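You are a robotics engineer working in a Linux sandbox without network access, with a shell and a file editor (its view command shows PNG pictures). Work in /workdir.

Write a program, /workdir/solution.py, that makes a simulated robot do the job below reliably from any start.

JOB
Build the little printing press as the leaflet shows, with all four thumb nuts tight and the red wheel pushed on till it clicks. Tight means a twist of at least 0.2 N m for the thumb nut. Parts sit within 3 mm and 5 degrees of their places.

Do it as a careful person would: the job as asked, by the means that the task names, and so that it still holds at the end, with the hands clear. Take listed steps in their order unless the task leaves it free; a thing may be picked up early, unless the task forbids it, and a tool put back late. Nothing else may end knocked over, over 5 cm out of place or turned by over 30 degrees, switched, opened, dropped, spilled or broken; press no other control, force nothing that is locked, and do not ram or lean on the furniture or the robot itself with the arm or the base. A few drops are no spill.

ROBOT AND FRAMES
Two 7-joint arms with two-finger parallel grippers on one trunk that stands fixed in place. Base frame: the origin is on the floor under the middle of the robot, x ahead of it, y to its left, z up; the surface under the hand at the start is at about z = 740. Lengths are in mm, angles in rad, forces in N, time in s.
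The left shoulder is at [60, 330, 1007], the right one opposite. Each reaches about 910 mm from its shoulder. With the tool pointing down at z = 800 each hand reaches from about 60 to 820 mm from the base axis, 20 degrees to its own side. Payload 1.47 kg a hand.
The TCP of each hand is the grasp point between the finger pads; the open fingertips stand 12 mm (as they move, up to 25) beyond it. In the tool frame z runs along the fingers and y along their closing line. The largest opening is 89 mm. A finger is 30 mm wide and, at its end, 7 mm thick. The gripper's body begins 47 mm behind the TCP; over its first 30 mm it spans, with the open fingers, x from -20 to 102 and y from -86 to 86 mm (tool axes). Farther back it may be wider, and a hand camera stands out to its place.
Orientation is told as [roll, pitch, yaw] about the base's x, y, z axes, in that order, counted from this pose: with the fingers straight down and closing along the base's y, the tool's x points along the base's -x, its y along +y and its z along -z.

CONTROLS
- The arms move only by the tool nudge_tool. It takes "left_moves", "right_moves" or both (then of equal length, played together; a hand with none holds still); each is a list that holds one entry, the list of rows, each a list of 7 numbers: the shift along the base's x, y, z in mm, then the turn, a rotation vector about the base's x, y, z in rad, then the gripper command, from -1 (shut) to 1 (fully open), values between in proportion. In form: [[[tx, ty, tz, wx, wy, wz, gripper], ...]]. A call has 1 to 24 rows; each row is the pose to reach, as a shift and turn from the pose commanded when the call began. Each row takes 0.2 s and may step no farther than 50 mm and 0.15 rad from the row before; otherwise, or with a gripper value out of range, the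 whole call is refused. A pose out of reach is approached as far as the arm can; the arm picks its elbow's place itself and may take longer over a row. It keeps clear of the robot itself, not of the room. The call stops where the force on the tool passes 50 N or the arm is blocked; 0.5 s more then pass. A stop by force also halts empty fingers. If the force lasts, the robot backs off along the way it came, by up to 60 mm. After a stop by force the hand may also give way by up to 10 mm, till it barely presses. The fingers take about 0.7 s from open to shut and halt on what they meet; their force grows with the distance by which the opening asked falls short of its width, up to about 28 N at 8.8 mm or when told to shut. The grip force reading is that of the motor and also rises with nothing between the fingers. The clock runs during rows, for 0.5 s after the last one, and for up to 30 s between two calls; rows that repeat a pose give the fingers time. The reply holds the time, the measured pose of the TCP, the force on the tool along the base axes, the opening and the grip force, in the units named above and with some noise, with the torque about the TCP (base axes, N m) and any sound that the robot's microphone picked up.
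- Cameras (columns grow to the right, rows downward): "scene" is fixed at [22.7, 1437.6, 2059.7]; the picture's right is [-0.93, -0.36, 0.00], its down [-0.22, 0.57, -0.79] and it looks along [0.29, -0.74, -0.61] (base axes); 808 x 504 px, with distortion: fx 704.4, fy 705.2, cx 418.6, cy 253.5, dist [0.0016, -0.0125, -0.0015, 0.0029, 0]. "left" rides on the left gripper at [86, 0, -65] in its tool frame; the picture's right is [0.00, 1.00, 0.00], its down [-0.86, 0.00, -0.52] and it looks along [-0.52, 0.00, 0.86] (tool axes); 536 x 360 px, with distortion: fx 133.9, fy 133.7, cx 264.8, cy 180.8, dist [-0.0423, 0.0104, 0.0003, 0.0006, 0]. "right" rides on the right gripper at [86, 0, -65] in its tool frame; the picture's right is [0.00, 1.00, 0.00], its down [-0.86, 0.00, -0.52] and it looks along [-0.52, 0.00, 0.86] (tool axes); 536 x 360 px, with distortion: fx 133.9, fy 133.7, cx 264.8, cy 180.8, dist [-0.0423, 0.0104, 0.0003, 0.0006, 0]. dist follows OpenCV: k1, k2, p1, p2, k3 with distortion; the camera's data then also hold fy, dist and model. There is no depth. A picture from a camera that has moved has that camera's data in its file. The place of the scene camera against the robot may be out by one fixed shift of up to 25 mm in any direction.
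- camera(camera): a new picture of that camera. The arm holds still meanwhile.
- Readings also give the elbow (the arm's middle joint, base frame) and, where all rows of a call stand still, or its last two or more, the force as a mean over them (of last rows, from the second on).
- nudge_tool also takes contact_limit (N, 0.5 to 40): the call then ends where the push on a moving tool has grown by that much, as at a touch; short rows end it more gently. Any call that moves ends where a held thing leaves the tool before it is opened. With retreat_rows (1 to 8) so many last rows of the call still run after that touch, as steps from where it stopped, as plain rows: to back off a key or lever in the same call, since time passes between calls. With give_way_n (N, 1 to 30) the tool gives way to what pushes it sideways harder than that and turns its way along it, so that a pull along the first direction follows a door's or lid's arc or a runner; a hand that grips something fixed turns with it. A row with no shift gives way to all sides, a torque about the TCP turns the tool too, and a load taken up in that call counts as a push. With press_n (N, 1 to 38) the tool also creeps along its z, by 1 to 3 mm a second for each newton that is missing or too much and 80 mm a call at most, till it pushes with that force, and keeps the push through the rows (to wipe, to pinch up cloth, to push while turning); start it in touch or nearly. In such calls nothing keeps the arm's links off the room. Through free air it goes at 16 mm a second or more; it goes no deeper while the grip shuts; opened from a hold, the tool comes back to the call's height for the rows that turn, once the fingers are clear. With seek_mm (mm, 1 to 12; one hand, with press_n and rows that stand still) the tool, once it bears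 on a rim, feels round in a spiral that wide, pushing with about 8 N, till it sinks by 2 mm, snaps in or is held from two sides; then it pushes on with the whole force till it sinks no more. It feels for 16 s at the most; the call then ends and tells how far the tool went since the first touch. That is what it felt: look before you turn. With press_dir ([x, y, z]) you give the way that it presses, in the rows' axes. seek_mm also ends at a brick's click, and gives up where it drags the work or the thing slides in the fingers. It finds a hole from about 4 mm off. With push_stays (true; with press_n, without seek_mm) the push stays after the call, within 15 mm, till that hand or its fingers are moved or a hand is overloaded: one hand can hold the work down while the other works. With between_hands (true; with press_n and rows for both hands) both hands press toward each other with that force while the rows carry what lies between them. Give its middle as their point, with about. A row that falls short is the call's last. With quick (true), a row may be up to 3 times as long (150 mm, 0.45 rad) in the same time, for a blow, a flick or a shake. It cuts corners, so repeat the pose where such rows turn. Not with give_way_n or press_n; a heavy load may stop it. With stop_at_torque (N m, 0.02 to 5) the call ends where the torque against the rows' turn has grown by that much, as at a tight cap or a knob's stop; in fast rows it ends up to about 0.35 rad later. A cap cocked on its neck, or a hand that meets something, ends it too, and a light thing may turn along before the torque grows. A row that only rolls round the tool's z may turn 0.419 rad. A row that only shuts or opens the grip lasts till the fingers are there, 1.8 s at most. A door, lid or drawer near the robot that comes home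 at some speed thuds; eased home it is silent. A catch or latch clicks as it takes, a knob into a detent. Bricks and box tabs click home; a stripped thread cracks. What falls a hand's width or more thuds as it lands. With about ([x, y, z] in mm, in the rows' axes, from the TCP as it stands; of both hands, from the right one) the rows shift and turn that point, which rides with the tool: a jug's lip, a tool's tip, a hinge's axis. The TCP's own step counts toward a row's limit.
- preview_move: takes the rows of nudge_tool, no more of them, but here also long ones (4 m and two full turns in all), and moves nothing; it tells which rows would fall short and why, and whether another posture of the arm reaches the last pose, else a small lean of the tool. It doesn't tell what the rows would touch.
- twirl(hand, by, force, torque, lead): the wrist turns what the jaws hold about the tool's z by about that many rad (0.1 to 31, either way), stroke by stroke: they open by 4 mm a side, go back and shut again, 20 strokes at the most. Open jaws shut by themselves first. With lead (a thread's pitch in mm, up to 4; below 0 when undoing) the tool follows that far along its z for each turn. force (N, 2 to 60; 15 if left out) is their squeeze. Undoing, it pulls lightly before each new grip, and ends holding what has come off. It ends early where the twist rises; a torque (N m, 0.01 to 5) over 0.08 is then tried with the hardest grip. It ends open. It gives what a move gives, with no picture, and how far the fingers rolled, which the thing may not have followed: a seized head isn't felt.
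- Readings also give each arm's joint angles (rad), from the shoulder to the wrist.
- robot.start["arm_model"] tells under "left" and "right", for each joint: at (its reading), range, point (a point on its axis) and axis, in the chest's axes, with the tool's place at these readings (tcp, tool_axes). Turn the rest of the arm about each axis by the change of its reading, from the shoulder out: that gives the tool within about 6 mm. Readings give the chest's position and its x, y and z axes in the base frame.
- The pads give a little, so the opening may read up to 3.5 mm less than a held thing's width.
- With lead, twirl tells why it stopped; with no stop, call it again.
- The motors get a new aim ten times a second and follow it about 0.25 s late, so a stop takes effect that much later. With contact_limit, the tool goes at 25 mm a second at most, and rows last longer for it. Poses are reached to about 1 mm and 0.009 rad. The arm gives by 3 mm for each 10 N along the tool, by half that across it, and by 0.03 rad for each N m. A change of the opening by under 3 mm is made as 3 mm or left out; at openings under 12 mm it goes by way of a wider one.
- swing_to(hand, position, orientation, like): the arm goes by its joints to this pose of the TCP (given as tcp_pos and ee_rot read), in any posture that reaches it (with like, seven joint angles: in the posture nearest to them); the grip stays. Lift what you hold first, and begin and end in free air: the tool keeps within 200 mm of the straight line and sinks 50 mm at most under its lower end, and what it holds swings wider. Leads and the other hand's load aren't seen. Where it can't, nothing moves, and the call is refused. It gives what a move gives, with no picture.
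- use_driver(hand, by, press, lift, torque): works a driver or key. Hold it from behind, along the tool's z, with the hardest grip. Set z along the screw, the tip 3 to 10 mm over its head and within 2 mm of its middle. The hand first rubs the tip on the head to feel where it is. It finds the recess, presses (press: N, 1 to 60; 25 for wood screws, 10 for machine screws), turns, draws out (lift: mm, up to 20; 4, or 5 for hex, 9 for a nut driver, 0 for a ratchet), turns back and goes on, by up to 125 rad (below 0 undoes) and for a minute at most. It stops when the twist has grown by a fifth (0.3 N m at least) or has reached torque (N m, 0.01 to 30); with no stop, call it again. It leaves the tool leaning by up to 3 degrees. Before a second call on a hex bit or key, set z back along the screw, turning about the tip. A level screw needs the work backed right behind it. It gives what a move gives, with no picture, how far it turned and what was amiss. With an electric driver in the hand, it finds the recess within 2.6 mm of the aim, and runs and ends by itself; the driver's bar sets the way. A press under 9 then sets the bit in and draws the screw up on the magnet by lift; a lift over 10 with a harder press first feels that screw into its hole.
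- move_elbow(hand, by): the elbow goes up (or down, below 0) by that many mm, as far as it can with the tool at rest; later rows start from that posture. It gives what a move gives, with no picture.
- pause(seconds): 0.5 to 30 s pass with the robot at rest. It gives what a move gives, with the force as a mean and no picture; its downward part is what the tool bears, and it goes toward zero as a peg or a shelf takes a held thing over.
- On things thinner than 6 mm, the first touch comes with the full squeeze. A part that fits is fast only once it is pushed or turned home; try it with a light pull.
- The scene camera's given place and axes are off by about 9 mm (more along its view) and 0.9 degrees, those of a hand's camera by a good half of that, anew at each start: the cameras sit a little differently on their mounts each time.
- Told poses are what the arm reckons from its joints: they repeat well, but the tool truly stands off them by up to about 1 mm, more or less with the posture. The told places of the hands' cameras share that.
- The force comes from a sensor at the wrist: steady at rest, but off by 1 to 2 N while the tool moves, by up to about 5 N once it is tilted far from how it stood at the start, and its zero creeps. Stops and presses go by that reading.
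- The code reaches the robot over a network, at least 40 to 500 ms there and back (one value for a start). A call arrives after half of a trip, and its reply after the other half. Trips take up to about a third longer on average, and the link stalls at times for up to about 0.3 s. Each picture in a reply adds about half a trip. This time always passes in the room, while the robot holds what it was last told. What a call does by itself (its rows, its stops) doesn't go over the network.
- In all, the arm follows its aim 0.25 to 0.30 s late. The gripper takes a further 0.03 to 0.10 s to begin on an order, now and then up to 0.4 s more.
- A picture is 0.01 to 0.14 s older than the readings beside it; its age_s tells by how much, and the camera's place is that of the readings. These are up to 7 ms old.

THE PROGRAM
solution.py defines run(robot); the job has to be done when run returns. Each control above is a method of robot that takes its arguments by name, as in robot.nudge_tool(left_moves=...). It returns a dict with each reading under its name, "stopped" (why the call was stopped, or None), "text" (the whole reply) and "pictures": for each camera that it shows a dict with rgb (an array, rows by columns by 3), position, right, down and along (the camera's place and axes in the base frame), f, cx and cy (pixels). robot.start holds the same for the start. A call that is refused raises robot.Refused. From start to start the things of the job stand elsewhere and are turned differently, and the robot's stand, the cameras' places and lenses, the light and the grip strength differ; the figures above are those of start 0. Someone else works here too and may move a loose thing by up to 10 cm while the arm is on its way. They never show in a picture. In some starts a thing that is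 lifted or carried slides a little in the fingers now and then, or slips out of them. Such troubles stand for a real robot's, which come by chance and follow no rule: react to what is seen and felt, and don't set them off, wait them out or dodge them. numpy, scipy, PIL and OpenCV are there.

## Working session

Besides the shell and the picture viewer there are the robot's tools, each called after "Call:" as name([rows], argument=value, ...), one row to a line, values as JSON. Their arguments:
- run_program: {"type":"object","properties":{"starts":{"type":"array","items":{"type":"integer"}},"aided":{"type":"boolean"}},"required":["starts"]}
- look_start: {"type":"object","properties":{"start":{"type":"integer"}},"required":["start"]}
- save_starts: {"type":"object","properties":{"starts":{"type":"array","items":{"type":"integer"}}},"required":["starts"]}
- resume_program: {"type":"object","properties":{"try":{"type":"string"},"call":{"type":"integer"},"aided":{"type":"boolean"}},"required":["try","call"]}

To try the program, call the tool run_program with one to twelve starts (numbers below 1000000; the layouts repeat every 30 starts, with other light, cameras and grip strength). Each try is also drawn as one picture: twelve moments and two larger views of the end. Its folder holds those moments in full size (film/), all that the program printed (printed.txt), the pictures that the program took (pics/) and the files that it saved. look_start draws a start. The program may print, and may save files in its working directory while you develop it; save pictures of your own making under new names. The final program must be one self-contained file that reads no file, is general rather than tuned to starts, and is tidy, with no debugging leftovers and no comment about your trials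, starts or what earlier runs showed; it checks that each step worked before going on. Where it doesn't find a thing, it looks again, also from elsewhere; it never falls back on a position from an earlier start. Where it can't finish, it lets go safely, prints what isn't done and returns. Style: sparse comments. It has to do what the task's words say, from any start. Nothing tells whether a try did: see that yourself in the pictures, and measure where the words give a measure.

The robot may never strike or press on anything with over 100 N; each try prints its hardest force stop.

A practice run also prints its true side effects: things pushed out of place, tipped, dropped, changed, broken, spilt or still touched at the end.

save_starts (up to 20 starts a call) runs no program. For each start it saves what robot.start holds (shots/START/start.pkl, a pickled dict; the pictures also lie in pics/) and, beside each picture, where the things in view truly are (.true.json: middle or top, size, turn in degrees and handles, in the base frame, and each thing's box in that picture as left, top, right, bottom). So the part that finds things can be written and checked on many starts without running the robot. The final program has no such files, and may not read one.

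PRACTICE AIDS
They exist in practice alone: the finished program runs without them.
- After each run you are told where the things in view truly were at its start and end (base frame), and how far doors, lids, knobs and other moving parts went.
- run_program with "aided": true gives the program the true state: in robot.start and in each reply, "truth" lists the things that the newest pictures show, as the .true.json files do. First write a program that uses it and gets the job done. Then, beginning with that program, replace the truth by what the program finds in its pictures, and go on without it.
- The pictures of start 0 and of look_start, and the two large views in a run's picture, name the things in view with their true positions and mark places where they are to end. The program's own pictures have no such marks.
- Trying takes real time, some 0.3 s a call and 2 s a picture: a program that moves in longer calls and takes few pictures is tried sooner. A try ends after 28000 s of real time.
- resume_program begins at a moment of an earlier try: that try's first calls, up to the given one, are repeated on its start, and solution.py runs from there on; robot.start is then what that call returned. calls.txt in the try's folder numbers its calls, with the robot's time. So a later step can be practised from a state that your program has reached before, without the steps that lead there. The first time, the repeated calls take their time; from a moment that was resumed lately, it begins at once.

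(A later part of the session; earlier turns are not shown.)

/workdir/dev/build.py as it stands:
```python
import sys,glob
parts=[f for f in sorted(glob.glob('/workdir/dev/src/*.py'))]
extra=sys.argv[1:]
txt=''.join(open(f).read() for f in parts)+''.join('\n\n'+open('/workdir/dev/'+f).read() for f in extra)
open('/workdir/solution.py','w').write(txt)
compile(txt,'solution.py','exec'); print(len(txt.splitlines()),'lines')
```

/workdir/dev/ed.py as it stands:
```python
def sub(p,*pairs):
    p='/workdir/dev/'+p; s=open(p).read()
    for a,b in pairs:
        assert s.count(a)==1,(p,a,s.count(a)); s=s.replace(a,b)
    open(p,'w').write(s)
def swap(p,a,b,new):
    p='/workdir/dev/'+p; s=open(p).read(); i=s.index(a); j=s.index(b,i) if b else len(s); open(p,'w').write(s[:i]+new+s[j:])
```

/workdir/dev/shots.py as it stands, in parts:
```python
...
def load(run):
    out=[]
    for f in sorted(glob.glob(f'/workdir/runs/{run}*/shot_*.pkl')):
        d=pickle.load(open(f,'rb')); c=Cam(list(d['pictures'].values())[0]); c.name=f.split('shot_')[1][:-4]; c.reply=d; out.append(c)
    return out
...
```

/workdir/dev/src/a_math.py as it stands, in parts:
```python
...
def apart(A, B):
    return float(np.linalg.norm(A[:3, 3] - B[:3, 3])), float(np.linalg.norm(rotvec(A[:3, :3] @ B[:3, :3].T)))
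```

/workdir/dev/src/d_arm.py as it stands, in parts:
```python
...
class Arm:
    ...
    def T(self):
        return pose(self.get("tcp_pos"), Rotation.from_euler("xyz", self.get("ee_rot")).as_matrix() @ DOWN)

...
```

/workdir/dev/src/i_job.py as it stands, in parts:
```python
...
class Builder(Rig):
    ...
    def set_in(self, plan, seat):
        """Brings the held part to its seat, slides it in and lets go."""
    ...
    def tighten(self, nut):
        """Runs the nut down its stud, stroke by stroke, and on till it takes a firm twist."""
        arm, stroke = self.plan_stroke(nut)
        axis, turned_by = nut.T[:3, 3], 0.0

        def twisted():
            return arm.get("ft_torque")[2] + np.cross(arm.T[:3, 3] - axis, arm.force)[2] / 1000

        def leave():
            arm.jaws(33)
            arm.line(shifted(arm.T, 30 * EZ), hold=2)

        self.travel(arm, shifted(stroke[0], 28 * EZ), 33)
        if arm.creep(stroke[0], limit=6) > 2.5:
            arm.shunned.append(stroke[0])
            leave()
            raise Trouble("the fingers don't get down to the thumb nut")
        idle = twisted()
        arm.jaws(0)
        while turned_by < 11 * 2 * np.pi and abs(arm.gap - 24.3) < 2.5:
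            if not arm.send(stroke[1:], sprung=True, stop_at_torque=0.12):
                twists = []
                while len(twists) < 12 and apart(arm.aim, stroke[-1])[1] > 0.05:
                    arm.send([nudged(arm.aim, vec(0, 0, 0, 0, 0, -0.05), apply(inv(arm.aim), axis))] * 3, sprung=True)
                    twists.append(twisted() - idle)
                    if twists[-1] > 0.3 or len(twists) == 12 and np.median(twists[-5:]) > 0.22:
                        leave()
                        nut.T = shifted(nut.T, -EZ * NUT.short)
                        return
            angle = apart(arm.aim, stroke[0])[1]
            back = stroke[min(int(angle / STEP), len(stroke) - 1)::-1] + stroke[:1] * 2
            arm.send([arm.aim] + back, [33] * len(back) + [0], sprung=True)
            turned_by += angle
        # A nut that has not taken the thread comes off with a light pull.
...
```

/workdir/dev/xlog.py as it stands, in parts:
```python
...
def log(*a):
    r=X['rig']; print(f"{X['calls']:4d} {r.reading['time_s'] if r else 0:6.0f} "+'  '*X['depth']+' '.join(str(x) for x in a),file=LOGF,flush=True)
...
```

Call:
run_program(starts=[1122,1123,1124,1125,1126,1127,1128,1129,1130,1131,1132,1133])

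```text
start 1122: the program ran to its end; ended at 1773 s after 601 calls; force stops 0; side effects: none; picture: runs/041_start1122/film.png
truly, at the start (base frame, mm): bronze bearing middle [590.0, 3.0, 750.0], turned -97.0 degrees; white bearing middle [679.0, -272.0, 753.0], turned -133.0 degrees; black bridge middle [539.0, -347.0, 753.0], turned 179.0 degrees; bronze bearing middle [622.0, -251.0, 750.0], turned -90.0 degrees; white bearing middle [508.0, -283.0, 753.0], turned 104.0 degrees; black bridge middle [656.0, -442.0, 753.0], turned -78.0 degrees; drive roller middle [735.0, 116.0, 766.0], turned -57.0 degrees; dark top roller middle [705.0, 186.0, 768.0], turned -57.0 degrees; orange guide roller middle [668.0, 243.0, 757.0], turned -57.0 degrees; orange guide roller middle [641.0, 284.0, 757.0], turned -57.0 degrees; brown press bed middle [809.0, -398.0, 767.0], turned -90.0 degrees; thumb nut middle [577.0, -118.0, 747.0], turned -11.0 degrees; thumb nut middle [524.0, -141.0, 747.0], turned 65.0 degrees; thumb nut middle [519.0, 12.0, 747.0], turned 133.0 degrees; thumb nut middle [458.0, 97.0, 747.0], turned 99.0 degrees; red hand wheel middle [875.0, 125.0, 798.0], turned -111.0 degrees
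truly, at the end (base frame, mm): bronze bearing middle [640.0, -100.0, 801.0], turned -90.0 degrees; white bearing middle [640.0, -100.0, 853.0], turned 90.0 degrees; black bridge middle [760.0, -100.0, 881.0], turned 90.0 degrees; black bridge middle [640.0, -100.0, 881.0], turned -90.0 degrees; drive roller middle [687.0, -100.0, 804.0], turned -90.0 degrees; dark top roller middle [701.0, -100.0, 848.0], turned -90.0 degrees; orange guide roller middle [700.0, -179.0, 813.0], turned 90.0 degrees; orange guide roller middle [699.0, -20.0, 813.0], turned 90.0 degrees; brown press bed middle [700.0, -100.0, 833.0], turned -90.0 degrees; thumb nut middle [760.0, -58.0, 883.0], turned -24.0 degrees; thumb nut middle [640.0, -58.0, 883.0], turned -144.0 degrees; thumb nut middle [760.0, -142.0, 883.0], turned 1.0 degrees; thumb nut middle [640.0, -142.0, 883.0], turned -158.0 degrees; red hand wheel middle [611.0, -100.0, 804.0], turned -90.0 degrees

start 1123: the program ran to its end; ended at 1599 s after 570 calls; force stops 0; side effects: none; picture: runs/041_start1123/film.png
truly, at the start (base frame, mm): bronze bearing middle [551.0, -234.0, 750.0], turned 56.0 degrees; white bearing middle [433.0, -68.0, 753.0], turned 99.0 degrees; black bridge middle [505.0, -34.0, 753.0], turned 72.0 degrees; bronze bearing middle [681.0, -370.0, 750.0], turned -64.0 degrees; white bearing middle [530.0, -147.0, 753.0], turned -149.0 degrees; black bridge middle [462.0, -353.0, 753.0], turned 165.0 degrees; drive roller middle [656.0, 220.0, 766.0], turned -76.0 degrees; dark top roller middle [651.0, 296.0, 768.0], turned -76.0 degrees; orange guide roller middle [635.0, 361.0, 757.0], turned -76.0 degrees; orange guide roller middle [622.0, 409.0, 757.0],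 turned -76.0 degrees; brown press bed middle [718.0, -211.0, 764.0], turned 174.0 degrees; thumb nut middle [399.0, 261.0, 747.0], turned 175.0 degrees; thumb nut middle [441.0, 39.0, 747.0], turned 145.0 degrees; thumb nut middle [415.0, 322.0, 747.0], turned 109.0 degrees; thumb nut middle [510.0, 146.0, 747.0], turned 46.0 degrees; red hand wheel middle [826.0, 228.0, 798.0], turned -72.0 degrees
truly, at the end (base frame, mm): bronze bearing middle [590.0, 0.0, 801.0], turned 90.0 degrees; white bearing middle [710.0, 0.0, 853.0], turned 90.0 degrees; black bridge middle [590.0, 0.0, 881.0], turned 90.0 degrees; white bearing middle [590.0, 0.0, 853.0], turned 90.0 degrees; black bridge middle [710.0, -1.0, 881.0], turned -90.0 degrees; drive roller middle [637.0, -1.0, 804.0], turned -90.0 degrees; dark top roller middle [650.0, 0.0, 848.0], turned 90.0 degrees; orange guide roller middle [651.0, 80.0, 813.0], turned -90.0 degrees; orange guide roller middle [651.0, -80.0, 813.0], turned -90.0 degrees; brown press bed middle [650.0, 0.0, 833.0], turned -90.0 degrees; thumb nut middle [710.0, -42.0, 883.0], turned -5.0 degrees; thumb nut middle [590.0, 42.0, 883.0], turned -21.0 degrees; thumb nut middle [710.0, 42.0, 883.0], turned -65.0 degrees; thumb nut middle [590.0, -42.0, 883.0], turned -164.0 degrees; red hand wheel middle [561.0, -1.0, 804.0], turned -90.0 degrees; roller rest middle [647.0, 311.0, 748.0], turned -76.0 degrees

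start 1124: the program ran to its end; ended at 1668 s after 614 calls; force stops 0; side effects: none; picture: runs/041_start1124/film.png
truly, at the start (base frame, mm): bronze bearing middle [517.0, -240.0, 750.0], turned -76.0 degrees; white bearing middle [761.0, -333.0, 753.0], turned -104.0 degrees; black bridge middle [805.0, -97.0, 753.0], turned 76.0 degrees; bronze bearing middle [530.0, 123.0, 750.0], turned -94.0 degrees; white bearing middle [488.0, -133.0, 753.0], turned 98.0 degrees; black bridge middle [357.0, -205.0, 753.0], turned 174.0 degrees; drive roller middle [677.0, 177.0, 766.0], turned -89.0 degrees; dark top roller middle [689.0, 253.0, 768.0], turned -89.0 degrees; orange guide roller middle [688.0, 320.0, 757.0], turned -89.0 degrees; orange guide roller middle [687.0, 370.0, 757.0], turned -89.0 degrees; brown press bed middle [646.0, -258.0, 767.0], turned -78.0 degrees; thumb nut middle [455.0, 104.0, 747.0], turned -92.0 degrees; thumb nut middle [375.0, 39.0, 747.0], turned 15.0 degrees; thumb nut middle [448.0, 303.0, 747.0], turned -16.0 degrees; red hand wheel middle [820.0, 193.0, 798.0], turned -85.0 degrees
truly, at the end (base frame, mm): white bearing middle [590.0, 0.0, 853.0], turned -91.0 degrees; black bridge middle [590.0, 1.0, 881.0], turned 90.0 degrees; bronze bearing middle [590.0, 0.0, 801.0], turned -90.0 degrees; white bearing middle [710.0, 1.0, 853.0], turned 90.0 degrees; black bridge middle [709.0, 1.0, 881.0], turned 90.0 degrees; drive roller middle [637.0, 0.0, 804.0], turned -90.0 degrees; dark top roller middle [651.0, 1.0, 848.0], turned 90.0 degrees; orange guide roller middle [650.0, 80.0, 813.0], turned -90.0 degrees; orange guide roller middle [650.0, -80.0, 813.0], turned -90.0 degrees;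 brown press bed middle [651.0, 1.0, 833.0], turned -90.0 degrees; thumb nut middle [590.0, 42.0, 883.0], turned 88.0 degrees; thumb nut middle [710.0, -42.0, 883.0], turned 9.0 degrees; thumb nut middle [590.0, -42.0, 883.0], turned -174.0 degrees; thumb nut middle [710.0, 42.0, 883.0], turned 158.0 degrees; red hand wheel middle [561.0, 0.0, 804.0], turned -90.0 degrees

start 1125: the program ran to its end; ended at 1869 s after 710 calls; force stops 0; side effects: none; picture: runs/041_start1125/film.png
truly, at the start (base frame, mm): bronze bearing middle [537.0, -96.0, 750.0], turned 177.0 degrees; white bearing middle [467.0, -475.0, 753.0], turned 84.0 degrees; black bridge middle [538.0, -273.0, 753.0], turned 135.0 degrees; bronze bearing middle [423.0, -89.0, 750.0], turned -12.0 degrees; white bearing middle [661.0, -498.0, 753.0], turned -62.0 degrees; black bridge middle [385.0, -462.0, 753.0], turned 58.0 degrees; drive roller middle [660.0, 147.0, 766.0], turned -60.0 degrees; dark top roller middle [635.0, 219.0, 768.0], turned -60.0 degrees; orange guide roller middle [601.0, 277.0, 757.0], turned -60.0 degrees; orange guide roller middle [575.0, 320.0, 757.0], turned -60.0 degrees; brown press bed middle [752.0, -416.0, 767.0], turned -91.0 degrees; thumb nut middle [482.0, -55.0, 747.0], turned 82.0 degrees; thumb nut middle [482.0, -140.0, 747.0], turned -24.0 degrees; thumb nut middle [426.0, -24.0, 747.0], turned 28.0 degrees; red hand wheel middle [814.0, 100.0, 798.0], turned -76.0 degrees
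truly, at the end (base frame, mm): bronze bearing middle [590.0, -100.0, 801.0], turned -90.0 degrees; white bearing middle [710.0, -100.0, 853.0], turned 90.0 degrees; black bridge middle [710.0, -100.0, 881.0], turned 90.0 degrees; white bearing middle [590.0, -100.0, 853.0], turned -90.0 degrees; black bridge middle [590.0, -99.0, 881.0], turned 90.0 degrees; drive roller middle [637.0, -100.0, 804.0], turned -90.0 degrees; dark top roller middle [651.0, -100.0, 848.0], turned 90.0 degrees; orange guide roller middle [651.0, -180.0, 813.0], turned -90.0 degrees; orange guide roller middle [650.0, -20.0, 813.0], turned -90.0 degrees; brown press bed middle [650.0, -100.0, 833.0], turned -90.0 degrees; thumb nut middle [590.0, -58.0, 883.0], turned -10.0 degrees; thumb nut middle [710.0, -58.0, 883.0], turned -154.0 degrees; thumb nut middle [710.0, -142.0, 883.0], turned 143.0 degrees; thumb nut middle [590.0, -142.0, 883.0], turned 141.0 degrees; red hand wheel middle [561.0, -100.0, 804.0], turned -90.0 degrees

start 1126: the program ran to its end; ended at 1718 s after 637 calls; force stops 0; side effects: none; picture: runs/041_start1126/film.png
truly, at the start (base frame, mm): bronze bearing middle [623.0, -98.0, 750.0], turned 58.0 degrees; white bearing middle [483.0, -164.0, 753.0], turned -9.0 degrees; black bridge middle [480.0, -31.0, 753.0], turned -164.0 degrees; bronze bearing middle [489.0, -224.0, 750.0], turned 157.0 degrees; white bearing middle [595.0, -191.0, 753.0], turned -112.0 degrees; black bridge middle [560.0, -378.0, 753.0], turned 68.0 degrees; drive roller middle [654.0, 287.0, 766.0], turned -73.0 degrees; dark top roller middle [646.0, 363.0, 768.0], turned -73.0 degrees; orange guide roller middle [626.0, 427.0, 757.0], turned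 -73.0 degrees; orange guide roller middle [612.0, 475.0, 757.0], turned -73.0 degrees; brown press bed middle [736.0, -225.0, 763.0], turned -77.0 degrees; thumb nut middle [508.0, 106.0, 747.0], turned -112.0 degrees; thumb nut middle [791.0, 120.0, 747.0], turned 158.0 degrees; thumb nut middle [760.0, 504.0, 747.0], turned 115.0 degrees; thumb nut middle [511.0, 413.0, 747.0], turned 61.0 degrees; red hand wheel middle [794.0, 252.0, 798.0], turned -110.0 degrees
truly, at the end (base frame, mm): bronze bearing middle [590.0, 100.0, 801.0], turned 90.0 degrees; white bearing middle [710.0, 100.0, 853.0], turned -90.0 degrees; black bridge middle [710.0, 101.0, 881.0], turned -90.0 degrees; white bearing middle [590.0, 100.0, 853.0], turned -90.0 degrees; black bridge middle [590.0, 101.0, 881.0], turned 90.0 degrees; drive roller middle [637.0, 100.0, 804.0], turned -90.0 degrees; dark top roller middle [650.0, 101.0, 848.0], turned -90.0 degrees; orange guide roller middle [651.0, 20.0, 813.0], turned 90.0 degrees; orange guide roller middle [649.0, 180.0, 813.0], turned -90.0 degrees; brown press bed middle [649.0, 101.0, 833.0], turned 90.0 degrees; thumb nut middle [710.0, 142.0, 883.0], turned -29.0 degrees; thumb nut middle [710.0, 58.0, 883.0], turned 163.0 degrees; thumb nut middle [590.0, 58.0, 883.0], turned 140.0 degrees; thumb nut middle [590.0, 142.0, 883.0], turned -98.0 degrees; red hand wheel middle [561.0, 100.0, 804.0], turned -90.0 degrees; roller rest middle [641.0, 377.0, 748.0], turned -73.0 degrees

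start 1127: the program ran to its end; ended at 1747 s after 611 calls; force stops 0; side effects: none; picture: runs/041_start1127/film.png
truly, at the start (base frame, mm): bronze bearing middle [538.0, 13.0, 750.0], turned 6.0 degrees; white bearing middle [503.0, -129.0, 753.0], turned -127.0 degrees; black bridge middle [412.0, 34.0, 753.0], turned -70.0 degrees; bronze bearing middle [384.0, -211.0, 750.0], turned -106.0 degrees; white bearing middle [455.0, -321.0, 753.0], turned -132.0 degrees; black bridge middle [545.0, -269.0, 753.0], turned 143.0 degrees; drive roller middle [633.0, 169.0, 766.0], turned -101.0 degrees; dark top roller middle [661.0, 240.0, 768.0], turned -101.0 degrees; orange guide roller middle [673.0, 306.0, 757.0], turned -101.0 degrees; orange guide roller middle [682.0, 355.0, 757.0], turned -101.0 degrees; brown press bed middle [817.0, -407.0, 760.0], turned 6.0 degrees; thumb nut middle [488.0, 403.0, 747.0], turned 179.0 degrees; thumb nut middle [469.0, 289.0, 747.0], turned -24.0 degrees; thumb nut middle [428.0, -118.0, 747.0], turned -30.0 degrees; thumb nut middle [501.0, 126.0, 747.0], turned 10.0 degrees; red hand wheel middle [794.0, 136.0, 798.0], turned -65.0 degrees
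truly, at the end (base frame, mm): bronze bearing middle [590.0, -50.0, 801.0], turned 90.0 degrees; white bearing middle [590.0, -50.0, 853.0], turned 90.0 degrees; black bridge middle [590.0, -49.0, 881.0], turned -90.0 degrees; white bearing middle [710.0, -50.0, 853.0], turned -90.0 degrees; black bridge middle [710.0, -50.0, 881.0], turned -90.0 degrees; drive roller middle [637.0, -50.0, 804.0], turned -90.0 degrees; dark top roller middle [651.0, -51.0, 848.0], turned -90.0 degrees; orange guide roller middle [651.0, 30.0, 813.0], turned 90.0 degrees; orange guide roller middle [650.0, -130.0, 813.0], turned 90.0 degrees; brown press bed middle [651.0, -51.0, 833.0], turned 90.0 degrees; thumb nut middle [590.0, -8.0, 883.0], turned -2.0 degrees; thumb nut middle [710.0, -8.0, 883.0], turned -28.0 degrees; thumb nut middle [710.0, -92.0, 883.0], turned 65.0 degrees; thumb nut middle [590.0, -92.0, 883.0], turned 132.0 degrees; red hand wheel middle [561.0, -50.0, 804.0], turned -90.0 degrees

start 1128: the program ran to its end; ended at 2233 s after 795 calls; force stops 0; side effects: none; picture: runs/041_start1128/film.png
truly, at the start (base frame, mm): bronze bearing middle [606.0, -217.0, 750.0], turned -6.0 degrees; white bearing middle [454.0, -167.0, 753.0], turned 45.0 degrees; black bridge middle [793.0, -91.0, 753.0], turned -34.0 degrees; bronze bearing middle [506.0, -374.0, 750.0], turned 140.0 degrees; white bearing middle [485.0, -243.0, 753.0], turned 58.0 degrees; black bridge middle [471.0, -82.0, 753.0], turned 123.0 degrees; drive roller middle [662.0, 198.0, 766.0], turned -91.0 degrees; dark top roller middle [677.0, 273.0, 768.0], turned -91.0 degrees; orange guide roller middle [679.0, 340.0, 757.0], turned -91.0 degrees;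 orange guide roller middle [680.0, 390.0, 757.0], turned -91.0 degrees; brown press bed middle [750.0, -342.0, 767.0], turned 73.0 degrees; thumb nut middle [769.0, -3.0, 747.0], turned 40.0 degrees; thumb nut middle [464.0, 96.0, 747.0], turned -120.0 degrees; thumb nut middle [504.0, 417.0, 747.0], turned -116.0 degrees; red hand wheel middle [804.0, 208.0, 798.0], turned -90.0 degrees
truly, at the end (base frame, mm): white bearing middle [710.0, 0.0, 853.0], turned -90.0 degrees; black bridge middle [590.0, 1.0, 881.0], turned -90.0 degrees; bronze bearing middle [590.0, 0.0, 801.0], turned 90.0 degrees; white bearing middle [590.0, 0.0, 853.0], turned 90.0 degrees; black bridge middle [710.0, 1.0, 881.0], turned -90.0 degrees; drive roller middle [637.0, 0.0, 804.0], turned -90.0 degrees; dark top roller middle [651.0, 0.0, 848.0], turned 90.0 degrees; orange guide roller middle [649.0, -80.0, 813.0], turned -90.0 degrees; orange guide roller middle [650.0, 80.0, 813.0], turned 90.0 degrees; brown press bed middle [651.0, -1.0, 833.0], turned 90.0 degrees; thumb nut middle [710.0, -42.0, 883.0], turned 112.0 degrees; thumb nut middle [590.0, -42.0, 883.0], turned 61.0 degrees; thumb nut middle [710.0, 42.0, 883.0], turned -38.0 degrees; thumb nut middle [590.0, 42.0, 883.0], turned 71.0 degrees; red hand wheel middle [561.0, 0.0, 804.0], turned -90.0 degrees

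start 1129: the program ran to its end; ended at 1678 s after 658 calls; force stops 0; side effects: none; picture: runs/041_start1129/film.png
truly, at the start (base frame, mm): bronze bearing middle [533.0, -229.0, 750.0], turned 31.0 degrees; white bearing middle [583.0, -161.0, 753.0], turned 17.0 degrees; black bridge middle [530.0, -65.0, 753.0], turned 81.0 degrees; bronze bearing middle [632.0, -233.0, 750.0], turned 59.0 degrees; white bearing middle [550.0, -488.0, 753.0], turned -8.0 degrees; black bridge middle [510.0, -378.0, 753.0], turned 56.0 degrees; drive roller middle [629.0, 169.0, 766.0], turned -94.0 degrees; dark top roller middle [649.0, 242.0, 768.0], turned -94.0 degrees; orange guide roller middle [654.0, 309.0, 757.0], turned -94.0 degrees; orange guide roller middle [658.0, 359.0, 757.0], turned -94.0 degrees; brown press bed middle [785.0, -346.0, 767.0], turned -88.0 degrees; thumb nut middle [495.0, 262.0, 747.0], turned 34.0 degrees; thumb nut middle [565.0, 42.0, 747.0], turned -21.0 degrees; thumb nut middle [777.0, 316.0, 747.0], turned 127.0 degrees; thumb nut middle [544.0, 289.0, 747.0], turned -20.0 degrees; red hand wheel middle [812.0, 54.0, 798.0], turned -87.0 degrees
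truly, at the end (base frame, mm): bronze bearing middle [640.0, -50.0, 801.0], turned 90.0 degrees; white bearing middle [640.0, -50.0, 853.0], turned -90.0 degrees; black bridge middle [760.0, -50.0, 881.0], turned -90.0 degrees; black bridge middle [640.0, -50.0, 881.0], turned 89.0 degrees; drive roller middle [687.0, -50.0, 804.0], turned -90.0 degrees; dark top roller middle [701.0, -50.0, 848.0], turned -90.0 degrees; orange guide roller middle [699.0, -130.0, 813.0], turned -90.0 degrees; orange guide roller middle [699.0, 30.0, 813.0], turned -90.0 degrees; brown press bed middle [700.0, -50.0, 833.0], turned -90.0 degrees; thumb nut middle [760.0, -8.0, 883.0], turned -113.0 degrees; thumb nut middle [640.0, -8.0, 883.0], turned 163.0 degrees; thumb nut middle [640.0, -92.0, 883.0], turned 0.0 degrees; thumb nut middle [760.0, -92.0, 883.0], turned -62.0 degrees; red hand wheel middle [611.0, -50.0, 804.0], turned -90.0 degrees

start 1130: the program ran to its end; ended at 1611 s after 584 calls; force stops 0; side effects: none; picture: runs/041_start1130/film.png
truly, at the start (base frame, mm): bronze bearing middle [531.0, -24.0, 750.0], turned 171.0 degrees; white bearing middle [594.0, -368.0, 753.0], turned -91.0 degrees; black bridge middle [687.0, -560.0, 753.0], turned 103.0 degrees; bronze bearing middle [467.0, -221.0, 750.0], turned -16.0 degrees; white bearing middle [516.0, -169.0, 753.0], turned 87.0 degrees; black bridge middle [365.0, -340.0, 753.0], turned 117.0 degrees; drive roller middle [681.0, 106.0, 766.0], turned -92.0 degrees; dark top roller middle [697.0, 180.0, 768.0], turned -92.0 degrees; orange guide roller middle [699.0, 247.0, 757.0], turned -92.0 degrees; orange guide roller middle [701.0, 297.0, 757.0], turned -92.0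 degrees; brown press bed middle [736.0, -350.0, 767.0], turned -84.0 degrees; thumb nut middle [431.0, -6.0, 747.0], turned -131.0 degrees; thumb nut middle [539.0, 107.0, 747.0], turned -92.0 degrees; thumb nut middle [526.0, -66.0, 747.0], turned -7.0 degrees; thumb nut middle [480.0, -10.0, 747.0], turned -174.0 degrees; red hand wheel middle [817.0, 53.0, 798.0], turned -102.0 degrees
truly, at the end (base frame, mm): bronze bearing middle [590.0, -100.0, 801.0], turned -90.0 degrees; white bearing middle [710.0, -100.0, 853.0], turned 90.0 degrees; black bridge middle [710.0, -99.0, 881.0], turned 90.0 degrees; white bearing middle [590.0, -100.0, 853.0], turned 90.0 degrees; black bridge middle [590.0, -101.0, 881.0], turned 90.0 degrees; drive roller middle [637.0, -100.0, 804.0], turned -90.0 degrees; dark top roller middle [651.0, -100.0, 848.0], turned -90.0 degrees; orange guide roller middle [651.0, -20.0, 813.0], turned 90.0 degrees; orange guide roller middle [650.0, -180.0, 813.0], turned 90.0 degrees; brown press bed middle [651.0, -100.0, 833.0], turned -90.0 degrees; thumb nut middle [590.0, -142.0, 883.0], turned -16.0 degrees; thumb nut middle [710.0, -142.0, 883.0], turned 22.0 degrees; thumb nut middle [710.0, -58.0, 883.0], turned 21.0 degrees; thumb nut middle [590.0, -58.0, 883.0], turned -105.0 degrees; red hand wheel middle [561.0, -99.0, 804.0], turned -90.0 degrees

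start 1131: the program ran to its end; ended at 1541 s after 557 calls; force stops 0; side effects: none; picture: runs/041_start1131/film.png
truly, at the start (base frame, mm): bronze bearing middle [800.0, -343.0, 750.0], turned 173.0 degrees; white bearing middle [393.0, -150.0, 753.0], turned 91.0 degrees; black bridge middle [503.0, -56.0, 753.0], turned -110.0 degrees; bronze bearing middle [509.0, -267.0, 750.0], turned 160.0 degrees; white bearing middle [515.0, -348.0, 753.0], turned 165.0 degrees; black bridge middle [572.0, -566.0, 753.0], turned 28.0 degrees; drive roller middle [670.0, 85.0, 766.0], turned -92.0 degrees; dark top roller middle [687.0, 160.0, 768.0], turned -92.0 degrees; orange guide roller middle [689.0, 227.0, 757.0], turned -92.0 degrees; orange guide roller middle [691.0, 277.0, 757.0], turned -92.0 degrees; brown press bed middle [679.0, -359.0, 767.0], turned -80.0 degrees; thumb nut middle [478.0, 205.0, 747.0], turned -120.0 degrees; thumb nut middle [510.0, -151.0, 747.0], turned 57.0 degrees; thumb nut middle [390.0, -78.0, 747.0], turned -152.0 degrees; thumb nut middle [507.0, 87.0, 747.0], turned -9.0 degrees; red hand wheel middle [816.0, 112.0, 798.0], turned -103.0 degrees
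truly, at the end (base frame, mm): bronze bearing middle [590.0, -100.0, 801.0], turned 90.0 degrees; white bearing middle [590.0, -100.0, 853.0], turned 90.0 degrees; black bridge middle [589.0, -99.0, 881.0], turned -90.0 degrees; white bearing middle [710.0, -100.0, 853.0], turned 90.0 degrees; black bridge middle [710.0, -100.0, 881.0], turned 90.0 degrees; drive roller middle [637.0, -100.0, 804.0], turned -90.0 degrees; dark top roller middle [651.0, -99.0, 848.0], turned 90.0 degrees; orange guide roller middle [651.0, -20.0, 813.0], turned 90.0 degrees; orange guide roller middle [651.0, -180.0, 813.0], turned 90.0 degrees; brown press bed middle [650.0, -99.0, 833.0], turned -90.0 degrees; thumb nut middle [710.0, -58.0, 883.0], turned -26.0 degrees; thumb nut middle [710.0, -142.0, 883.0], turned 103.0 degrees; thumb nut middle [590.0, -142.0, 883.0], turned -24.0 degrees; thumb nut middle [590.0, -58.0, 883.0], turned 175.0 degrees; red hand wheel middle [561.0, -100.0, 804.0], turned -90.0 degrees

start 1132: the program ran to its end; ended at 1553 s after 580 calls; force stops 0; side effects: none; picture: runs/041_start1132/film.png
truly, at the start (base frame, mm): bronze bearing middle [671.0, -409.0, 750.0], turned -121.0 degrees; white bearing middle [564.0, -324.0, 753.0], turned 21.0 degrees; black bridge middle [486.0, -130.0, 753.0], turned 35.0 degrees; bronze bearing middle [498.0, -12.0, 750.0], turned -129.0 degrees; white bearing middle [585.0, -190.0, 753.0], turned 88.0 degrees; black bridge middle [413.0, -304.0, 753.0], turned 180.0 degrees; drive roller middle [670.0, 205.0, 766.0], turned -88.0 degrees; dark top roller middle [681.0, 280.0, 768.0], turned -88.0 degrees; orange guide roller middle [680.0, 347.0, 757.0], turned -88.0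 degrees; orange guide roller middle [678.0, 397.0, 757.0], turned -88.0 degrees; brown press bed middle [775.0, -177.0, 767.0], turned -99.0 degrees; thumb nut middle [558.0, 342.0, 747.0], turned -72.0 degrees; thumb nut middle [495.0, 440.0, 747.0], turned 143.0 degrees; thumb nut middle [531.0, 71.0, 747.0], turned -5.0 degrees; thumb nut middle [383.0, 134.0, 747.0], turned 26.0 degrees; red hand wheel middle [787.0, 120.0, 798.0], turned -85.0 degrees
truly, at the end (base frame, mm): white bearing middle [710.0, 0.0, 853.0], turned -90.0 degrees; black bridge middle [710.0, -1.0, 881.0], turned -89.0 degrees; bronze bearing middle [590.0, 0.0, 801.0], turned -90.0 degrees; white bearing middle [590.0, 0.0, 853.0], turned 90.0 degrees; black bridge middle [590.0, 1.0, 881.0], turned -90.0 degrees; drive roller middle [637.0, -1.0, 804.0], turned -90.0 degrees; dark top roller middle [651.0, 0.0, 848.0], turned 90.0 degrees; orange guide roller middle [649.0, 80.0, 813.0], turned -90.0 degrees; orange guide roller middle [649.0, -80.0, 813.0], turned -90.0 degrees; brown press bed middle [650.0, 0.0, 833.0], turned -90.0 degrees; thumb nut middle [590.0, -42.0, 883.0], turned 103.0 degrees; thumb nut middle [590.0, 42.0, 883.0], turned -44.0 degrees; thumb nut middle [710.0, 42.0, 883.0], turned 128.0 degrees; red hand wheel middle [561.0, -1.0, 804.0], turned -90.0 degrees

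start 1133: the program ran to its end; ended at 1881 s after 775 calls; force stops 0; side effects: none; picture: runs/041_start1133/film.png
truly, at the start (base frame, mm): bronze bearing middle [499.0, -341.0, 750.0], turned -32.0 degrees; white bearing middle [520.0, -205.0, 753.0], turned 120.0 degrees; black bridge middle [434.0, -80.0, 753.0], turned -161.0 degrees; bronze bearing middle [646.0, -507.0, 750.0], turned -102.0 degrees; white bearing middle [471.0, -233.0, 753.0], turned 94.0 degrees; black bridge middle [459.0, -503.0, 753.0], turned 22.0 degrees; drive roller middle [597.0, 197.0, 766.0], turned -113.0 degrees; dark top roller middle [639.0, 260.0, 768.0], turned -113.0 degrees; orange guide roller middle [666.0, 322.0, 757.0], turned -113.0 degrees; orange guide roller middle [685.0, 368.0, 757.0], turned -113.0 degrees; brown press bed middle [736.0, -316.0, 767.0], turned -75.0 degrees; thumb nut middle [788.0, 243.0, 747.0], turned -169.0 degrees; thumb nut middle [520.0, 287.0, 747.0], turned 47.0 degrees; thumb nut middle [383.0, 113.0, 747.0], turned -78.0 degrees; thumb nut middle [507.0, 21.0, 747.0], turned -23.0 degrees; red hand wheel middle [817.0, 78.0, 798.0], turned -105.0 degrees
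truly, at the end (base frame, mm): white bearing middle [710.0, -50.0, 853.0], turned 90.0 degrees; black bridge middle [710.0, -49.0, 881.0], turned -90.0 degrees; bronze bearing middle [590.0, -50.0, 801.0], turned -90.0 degrees; white bearing middle [590.0, -50.0, 853.0], turned 90.0 degrees; black bridge middle [590.0, -49.0, 881.0], turned 90.0 degrees; drive roller middle [637.0, -50.0, 804.0], turned -90.0 degrees; dark top roller middle [650.0, -50.0, 848.0], turned -90.0 degrees; orange guide roller middle [649.0, -130.0, 813.0], turned -90.0 degrees; orange guide roller middle [650.0, 30.0, 813.0], turned -90.0 degrees; brown press bed middle [651.0, -50.0, 833.0], turned -90.0 degrees; thumb nut middle [590.0, -8.0, 883.0], turned 155.0 degrees; thumb nut middle [710.0, -92.0, 883.0], turned -80.0 degrees; thumb nut middle [710.0, -8.0, 883.0], turned -43.0 degrees; thumb nut middle [590.0, -92.0, 883.0], turned -48.0 degrees; red hand wheel middle [561.0, -50.0, 804.0], turned -90.0 degrees; roller rest middle [645.0, 274.0, 748.0], turned -113.0 degrees
```

```bash
cd /workdir/dev; python summ.py 041 | grep -v truth-est | grep -E "^==|!!|stops|force on|near|rake|drag|tighten calls" | cut -c1-150 | awk '/^==/{n=0} n++<14'
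```

```text
== 041_start1122  601   1773 end; cpu 50 MB 258
  tighten calls [59, 44, 42, 80]
== 041_start1123  570   1598 end; cpu 61 MB 269
  tighten calls [41, 55, 42, 41]
== 041_start1124  614   1668 end; cpu 73 MB 270
  32 : !! Trouble the bridge is not where it was
  40 : near [806. -96.] ['bridge@[ 752. -152.  753.] lie0 '] missing []
  tighten calls [74, 43, 41, 38]
== 041_start1125  710   1869 end; cpu 81 MB 255
  35 mount bronze bearing 0: !! Trouble the bronze bearing slipped
  42 mount bronze bearing 0: near [423. -88.] ['thumb nut@[426. -23. 747.] lie0 ', 'thumb nut@[481. -54. 748.] lie0 ', 'thumb nut@[ 481. -139.  748.] 
  67 mount bronze bearing 1: !! Trouble the bronze bearing slipped
  74 mount bronze bearing 1: near [536. -96.] ['thumb nut@[481. -54. 748.] lie0 ', 'thumb nut@[ 481. -139.  748.] lie0 ', 'bronze bearing@[535. -95. 7
  370 mount thumb nut 1: !! Trouble the thumb nut slipped
  377 mount thumb nut 1: near [485. -55.] ['thumb nut@[426. -23. 747.] lie0 '] missing []
  440 mount thumb nut 2: !! Trouble the thumb nut slipped
  447 mount thumb nut 2: near [356. -42.] ['thumb nut@[373. -71. 747.] lie180 '] missing []
  471 mount thumb nut 2: near [430.  -9.] ['thumb nut@[431. -31. 750.] lie44 '] missing []
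  495 mount thumb nut 2: near [430.  -8.] ['thumb nut@[430.  -8. 748.] lie0 '] missing []
  502 mount thumb nut 2: !! Trouble the thumb nut was missed
  511 mount thumb nut 2: near [430.  -8.] ['thumb nut@[460.  57. 747.] lie0 '] missing []
  tighten calls [41, 40, 59, 41]
== 041_start1126  637   1718 end; cpu 54 MB 256
  25 : rake thumb nut@[791. 120. 747.]
  287 mount bridge 0: !! Trouble the bridge is not where it was
  294 mount bridge 0: near [480. -31.] ['bridge@[470.  43. 753.] lie0 '] missing []
  tighten calls [44, 43, 68, 42]
== 041_start1127  611   1747 end; cpu 57 MB 285
  320 mount thumb nut 0: !! Trouble the thumb nut is not where it was
  328 mount thumb nut 0: near [ 428. -118.] ['thumb nut@[493. -59. 747.] lie0 '] missing []
  tighten calls [42, 43, 41, 45]
== 041_start1128  795   2233 end; cpu 96 MB 269
  45 : rake thumb nut@[770.  67. 748.]
  83 : rake thumb nut@[770.  -4. 748.]
  103 : !! Trouble the guide roller slipped
  112 : near [680. 391.] ['top roller@[678. 272. 768.] lie0 ', 'guide roller@[681. 338. 757.] lie0 ', 'guide roller@[680. 368. 757.] lie0 '] missing [
  129 : 4 stops
  213 mount guide roller 0: near [ 430. -390.] ['top roller@[ 432. -392.  760.] lie0 '] missing []
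  229 mount guide roller 0: drag guide roller@[681. 338. 757.]
  229 mount guide roller 0: drag plan <left guide roller@[681. 338. 757.] w0.0 gap24 d0 [ -3. -10. 165.]->[ -3. -10. 165.]> [-38.64  10.35   0.  ]
  245 mount guide roller 0: near [643. 349.] ['guide roller@[680. 368. 757.] lie0 ', 'guide roller@[676. 340. 757.] lie0 '] missing []
  245 mount guide roller 0: drag guide roller@[680. 368. 757.]
  245 mount guide roller 0: drag plan <left guide roller@[680. 368. 757.] w0.0 gap24 d0 [ -0. -10. 180.]->[ -0. -10. 180.]> [-40.   0.   0.]
  261 mount guide roller 0: near [640. 368.] ['guide roller@[676. 340. 757.] lie0 ', 'guide roller@[653. 368. 757.] lie0 '] missing []
  273 mount guide roller 0: !! Trouble no guide roller can be taken
== 041_start1129  658   1678 end; cpu 54 MB 273
  107 mount guide roller 1: !! Trouble the guide roller slipped
  116 mount guide roller 1: near [659. 233.] ['top roller@[649. 242. 767.] lie4 ', 'guide roller@[652. 287. 757.] lie0 '] missing []
  135 mount guide roller 1: !! Trouble the guide roller slipped
  142 mount guide roller 1: near [664. 116.] [] missing ['guide roller']
  148 mount guide roller 1: near [694. 318.] ['thumb nut@[777. 316. 748.] lie0 ', 'guide roller@[693. 317. 757.] lie0 '] missing []
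  495 mount thumb nut 2: !! Trouble the thumb nut was missed
  504 mount thumb nut 2: near [565.  42.] ['thumb nut@[506.  93. 747.] lie0 '] missing []
  tighten calls [70, 63, 40, 43]
== 041_start1130  584   1611 end; cpu 55 MB 257
  101 mount drive roller 0: 8 stops
  tighten calls [53, 53, 43, 43]
== 041_start1131  557   1541 end; cpu 56 MB 304
  54 mount bronze bearing 0: 5 stops
  tighten calls [42, 38, 40, 43]
== 041_start1132  580   1553 end; cpu 51 MB 270
  36 mount bronze bearing 0: !! Trouble the bronze bearing was missed
  43 mount bronze bearing 0: near [ 671. -409.] ['bronze bearing@[ 670. -503.  750.] lie0 '] missing []
  tighten calls [47, 46, 45, 51]
== 041_start1133  775   1881 end; cpu 64 MB 265
  56 mount bronze bearing 1: !! Trouble the bronze bearing slipped
  63 mount bronze bearing 1: near [ 646. -507.] ['bronze bearing@[ 646. -508.  750.] lie0 '] missing []
  171 mount bed 0: 5 stops
  246 mount white bearing 1: !! Trouble the white bearing slipped
  253 mount white bearing 1: near [ 480. -218.] [] missing ['white bearing']
  263 mount white bearing 1: near [ 325. -263.] ['white bearing@[ 326. -263.  753.] lie0 '] missing []
  417 mount thumb nut 1: !! Trouble the thumb nut slipped
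  424 mount thumb nut 1: near [551.  -4.] ['thumb nut@[532. -83. 752.] lie90 '] missing []
  459 mount thumb nut 1: 5 stops
  639 mount thumb nut 3: !! Trouble the thumb nut was missed
  648 mount thumb nut 3: near [532. -84.] ['thumb nut@[534. -82. 752.] lie90 '] missing []
  668 mount thumb nut 3: near [430.  11.] ['thumb nut@[422.  10. 747.] lie0 '] missing []
  tighten calls [63, 40, 113, 43]
```

```bash
cd /workdir/runs; awk '$1>=205 && $1<=330' 041_start1128/log.txt | grep -v "frame \[\|creep\|swing" | cut -c1-170 | head -60; grep -h " tight " 041_start1133/log.txt | sed -n 3p | cut -c1-800; grep -h " tight " 041_start1122/log.txt | sed -n 4p | cut -c1-700
```

```text
 213    568         near [ 430. -390.] ['top roller@[ 432. -392.  760.] lie0 '] missing []
 213    568   shift
 213    568   make_room guide roller@[681. 338. 757.]
 213    568     shift
 213    568     shift
 213    568       take <left wheel@[805. 208. 798.] w22.6 gap47 d0 [  3. -12. 180.]->[  0. -10. 180.]>
 218    581         examine 0.37 [-0.9 -0.2 -1.  -2.9  2.3  0. ] 
 221    591         held gap 23.9 
 221    591       set_down left 0.0
 225    601         load 0.52 [ 0.4  0.2 -0.8 -0.  -0.9 -0.1] 
 229    610   shift
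 229    610   make_room guide roller@[681. 338. 757.]
 229    610     shift
 229    610   make_room guide roller@[680. 368. 757.]
 229    610     shift
 229    610   drag guide roller@[681. 338. 757.]
 229    610     drag plan <left guide roller@[681. 338. 757.] w0.0 gap24 d0 [ -3. -10. 165.]->[ -3. -10. 165.]> [-38.64  10.35   0.  ]
 238    634     forget guide roller@[643. 349. 757.]
 238    634     search_near [643. 349.]
 245    648       near [643. 349.] ['guide roller@[680. 368. 757.] lie0 ', 'guide roller@[676. 340. 757.] lie0 '] missing []
 245    648   shift
 245    648   make_room guide roller@[680. 368. 757.]
 245    648     shift
 245    648   make_room guide roller@[676. 340. 757.]
 245    648     shift
 245    648   drag guide roller@[680. 368. 757.]
 245    648     drag plan <left guide roller@[680. 368. 757.] w0.0 gap24 d0 [ -0. -10. 180.]->[ -0. -10. 180.]> [-40.   0.   0.]
 252    668     forget guide roller@[640. 368. 757.]
 252    668     search_near [640. 368.]
 261    685       near [640. 368.] ['guide roller@[676. 340. 757.] lie0 ', 'guide roller@[653. 368. 757.] lie0 '] missing []
 261    685   shift
 261    685     take <left guide roller@[653. 368. 757.] w18 gap28 d0 [ -22.  -31. -174.]->[ -1. -30. 179.]>
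 264    692       examine 0.43 [-0.3 -0.4  0.1  0.  -0.  -0.7] 
 267    701       held gap 18.0 
 267    701     set_down left 0.0
 269    704       load 0.6 [-0.5  0.6  0.1 -0.1 -0.3  0.2] 
 273    713   forget guide roller@[676. 340. 757.] True
 273    713   forget guide roller@[681. 390. 757.] True
 273    713   !! Trouble no guide roller can be taken
 273    713 search_near [676. 340.]
 280    727   near [676. 340.] ['guide roller@[676. 341. 757.] lie0 ', 'guide roller@[681. 390. 757.] lie0 '] missing []
 280    727 mount guide roller 0
 280    727   take <left guide roller@[681. 390. 757.] w18 gap42 d0 [  0.  -0. 179.]->[  -0.   -0. -180.]>
 283    732     examine 0.45 [ 0.1 -0.8 -0.1 -0.   0.  -0.1] 
 286    742     held gap 18.0 
 286    742   set_in <left guide roller@[681. 390. 757.] w18 gap42 d0 [  0.  -0. 179.]->[  -0.   -0. -180.]> 0
 289    748     load 0.55 [-0.3  0.2 -0.1 -0.  -0.1 -0. ] 
 295    759 gauge [ 0.   0.5 -1.1] 0.85 2.7 
 295    759 mount guide roller 1
 295    759   take <left guide roller@[676. 341. 757.] w18 gap42 d0 [  0.   0. 180.]->[ -12.   -0. -180.]>
 298    764     examine 0.48 [-0.  -0.9  0.1 -0.   0.1 -0.6] 
 301    773     held gap 18.0 
 301    773   set_in <left guide roller@[676. 340. 757.] w18 gap42 d0 [  0.   0. 179.]->[ -12.   -0. -180.]> 1
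 304    780     load 0.54 [-0.2  0.2 -0.2 -0.  -0.6  0.1] 
 310    791 gauge [-0.5  0.  -0.8] 0.77 2.7 
 310    791 mount bed 0
 310    791   take <right bed@[ 750. -343.  767.] w12 gap36 d0 [  0.  -0. 163.]->[  -0.   -0. -180.]>
 316    804     examine 0.36 [-0.4  0.6 -1.  -0.  -0.2  0. ] 
 319    814     held gap 12.1 
 319    814   set_in <right bed@[ 750. -342.  766.] w12 gap36 d0 [  0.  -0. 163.]->[  -0.   -0. -180.]> 0
 628   1496   tight 0.00 0.01 0.01 -0.00 s0.04 0.03 s0.03 0.01 s0.03 0.02 s0.01 0.03 s0.02 0.01 s0.03 0.01 s0.03 0.03 s-0.01 0.02 s-0.01 0.03 s0.03 0.03 s0.01 0.02 s-0.00 0.03 s-0.01 0.04 s0.04 0.03 S-0.07 0.19 0.18 0.15 0.20 0.06 S-0.07 0.15 0.13 0.14 0.11 0.10 0.04 0.04 -0.00 -0.09 0.07 0.22 0.24 0.06 S-0.06 0.23 0.25 0.21 0.13 0.11 0.15 0.08 0.04 -0.06 -0.07 0.02 0.26 0.12 S0.02 0.21 0.16 0.14 0.21 0.17 0.15 0.12 0.00 0.04 -0.08 -0.09 0.17 0.13 S0.04 0.22 0.21 0.22 0.18 0.18 0.11 0.09 -0.06 0.08 0.02 -0.09 -0.10 0.03 S-0.00 0.24 0.27 0.19 0.20 0.19 0.14 0.09 0.11 0.10 0.03 -0.02 -0.09 0.06 S0.02 0.25 0.31 0.01 0.01
 561   1681   tight -0.01 -0.00 0.01 -0.01 s0.02 0.00 s0.02 0.00 s0.01 0.00 s0.02 -0.01 s0.03 0.00 s0.03 0.02 s0.02 0.00 s0.01 -0.01 s0.02 0.01 s0.02 0.00 s0.02 0.02 s0.03 0.02 s0.01 -0.01 s0.02 0.02 S-0.08 0.06 S-0.01 0.17 0.15 0.12 0.12 0.12 0.04 -0.02 -0.00 -0.10 0.13 0.17 0.15 -0.01 S-0.00 0.24 0.22 0.30 0.19 0.17 0.14 0.16 0.13 0.10 0.09 0.04 -0.03 0.07 S0.09 0.31 0.30 0.24 0.23 0.23 0.17 0.26 0.15 0.17 0.18 0.07 0.08 -0.03 S-0.10 0.32 0.00 0.01
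```

```bash
cd /workdir/runs; cat > /workdir/dev/t_x.py <<'E'
import glob,re,numpy as np
rows=[]
for f in sorted(glob.glob('/workdir/runs/0[34][017]_*/log.txt')):
    L=open(f).read().split('\n'); stroke=None
    for l in L:
        if ' stroke ' in l: stroke=l.split('stroke')[1]
        if ' tight ' in l and 's0' in l:
            tk=l.split(' tight ')[1].split(); eps=[]
            for t in tk:
                if t[0]=='S': eps.append([])
                elif t[0]=='s': 
                    if eps and eps[-1] is not None: eps.append(None)
                elif eps and eps[-1] is not None: eps[-1].append(float(t))
            pk=[max(e) for e in eps if e]
            rows.append((sum(p>0.17 for p in pk),f[14:27],stroke,pk))
print(len(rows),np.bincount([r[0] for r in rows]))
for r in sorted(rows,key=lambda r:-r[0])[:22]: print(r)
E
python /workdir/dev/t_x.py; grep -h "gripper_force" 041_start1133/printed.txt | head -2; cd /workdir/dev; cat > t_y.py <<'E'
import glob,pickle
for r in ('041_start1133','041_start1122','041_start1129','041_start1124','041_start1131','041_start1123','037_start1099'):
    o={}
    for f in sorted(glob.glob(f'/workdir/runs/{r}/shot_*set_in.pkl'))[-6:]:
        d=pickle.load(open(f,'rb')); h=list(d['pictures'])[0]; o.setdefault(h,[]).append((d[h+'_gripper_force'],d[h+'_finger_gap']))
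    print(r,o)
E
python t_y.py
```

```text
138 [ 0 99 32  2  3  0  0  1  1]
(8, '037_start1095', ' left 19 [   0.   -0. -144.]', [0.11, 0.3, 0.28, 0.24, 0.26, 0.28, 0.24, 0.27, 0.37])
(7, '041_start1133', ' left 19 [   0.   -0. -144.]', [0.2, 0.24, 0.26, 0.21, 0.22, 0.27, 0.31])
(4, '037_start1098', ' left 18 [   6.   -6. -136.]', [0.24, 0.29, 0.28, 0.4])
(4, '041_start1124', ' left 18 [   6.   -6. -136.]', [0.29, 0.29, 0.3, 0.32])
(4, '041_start1126', ' left 19 [   0.   -0. -128.]', [0.24, 0.22, 0.24, 0.33])
(3, '037_start1098', ' left 19 [   0.   -0. -136.]', [0.01, 0.27, 0.27, 0.37])
(3, '041_start1122', ' right 19 [  0.  -0. -88.]', [0.06, 0.17, 0.3, 0.31, 0.32])
(2, '037_start1093', ' left 18 [   6.   -6. -136.]', [0.18, 0.34])
(2, '037_start1093', ' left 19 [   0.   -0. -136.]', [0.28, 0.35])
(2, '037_start1095', ' right 19 [  8.   0. -88.]', [0.27, 0.37])
(2, '037_start1096', ' left 19 [   0.   -0. -128.]', [0.18, 0.34])
(2, '037_start1099', ' left 11 [   5.  -24. -168.]', [0.15, 0.31, 0.39])
(2, '037_start1099', ' right 14 [  15.   -6. -112.]', [0.33, 0.37])
(2, '037_start1100', ' right 19 [  0.  -0. -88.]', [0.25, 0.3])
(2, '037_start1106', ' right 19 [  0.  -0. -88.]', [0.21, 0.32])
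(2, '040_start1110', ' right 19 [  0.  -0. -88.]', [0.25, 0.31])
(2, '040_start1113', ' right 19 [  8.   0. -88.]', [0.02, 0.3, 0.34])
(2, '040_start1113', ' left 19 [   0.   -0. -144.]', [0.28, 0.34])
(2, '040_start1113', ' right 19 [  0.  -0. -88.]', [0.23, 0.31])
(2, '040_start1114', ' right 18 [  8.   0. -88.]', [0.2, 0.31])
(2, '040_start1114', ' left 19 [   0.   -0. -136.]', [0.24, 0.35])
(2, '040_start1118', ' left 19 [   0.   -0. -144.]', [0.29, 0.35])
041_start1133 {'right': [(28.2, 24.1), (27.6, 24.9)], 'left': [(27.5, 23.2), (27.9, 23.2), (28.2, 24.1), (27.4, 24.1)]}
041_start1122 {'right': [(27.2, 19.9), (27.6, 24.8), (27.9, 24.5), (28.2, 23.1), (28.3, 24.8)], 'left': [(28.0, 22.8)]}
041_start1129 {'right': [(28.2, 20.1), (27.1, 23.2)], 'left': [(27.9, 24.7), (28.0, 24.3), (27.4, 23.2), (27.3, 22.4)]}
041_start1124 {'right': [(28.3, 20.0), (28.1, 24.9)], 'left': [(27.8, 23.1), (27.8, 24.0), (27.4, 24.9), (28.1, 24.0)]}
041_start1131 {'right': [(27.1, 19.9), (28.1, 24.8), (27.7, 23.1), (27.7, 23.9)], 'left': [(27.7, 23.9), (28.1, 23.9)]}
041_start1123 {'left': [(27.7, 20.0), (27.8, 24.8), (28.3, 24.5), (27.9, 23.9), (28.1, 23.9)], 'right': [(27.5, 24.5)]}
037_start1099 {'right': [(27.9, 19.9), (27.1, 24.4)], 'left': [(27.6, 23.2), (27.5, 24.9), (28.0, 24.4), (27.9, 22.7)]}
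```

```bash
cd /workdir/dev; cat > e1.py <<'E'
from ed import sub
sub('src/i_job.py',("""        axis, turned_by = nut.T[:3, 3], 0.0
""","""        axis, turned_by, twists = nut.T[:3, 3], 0.0, []
"""),("""                twists = []
                while len(twists) < 12 and apart(arm.aim, stroke[-1])[1] > 0.05:
                    arm.send""","""                for _ in range(min(12, int(apart(arm.aim, stroke[-1])[1] / 0.05))):
                    arm.send"""),
("""if twists[-1] > 0.3 or len(twists) == 12 and np.median(twists[-5:]) > 0.22:""","""if twists[-1] > 0.3 or sum(t > 0.23 for t in twists) > 9:"""))
E
python e1.py; python build.py xlog.py
```

```text
2178 lines
```

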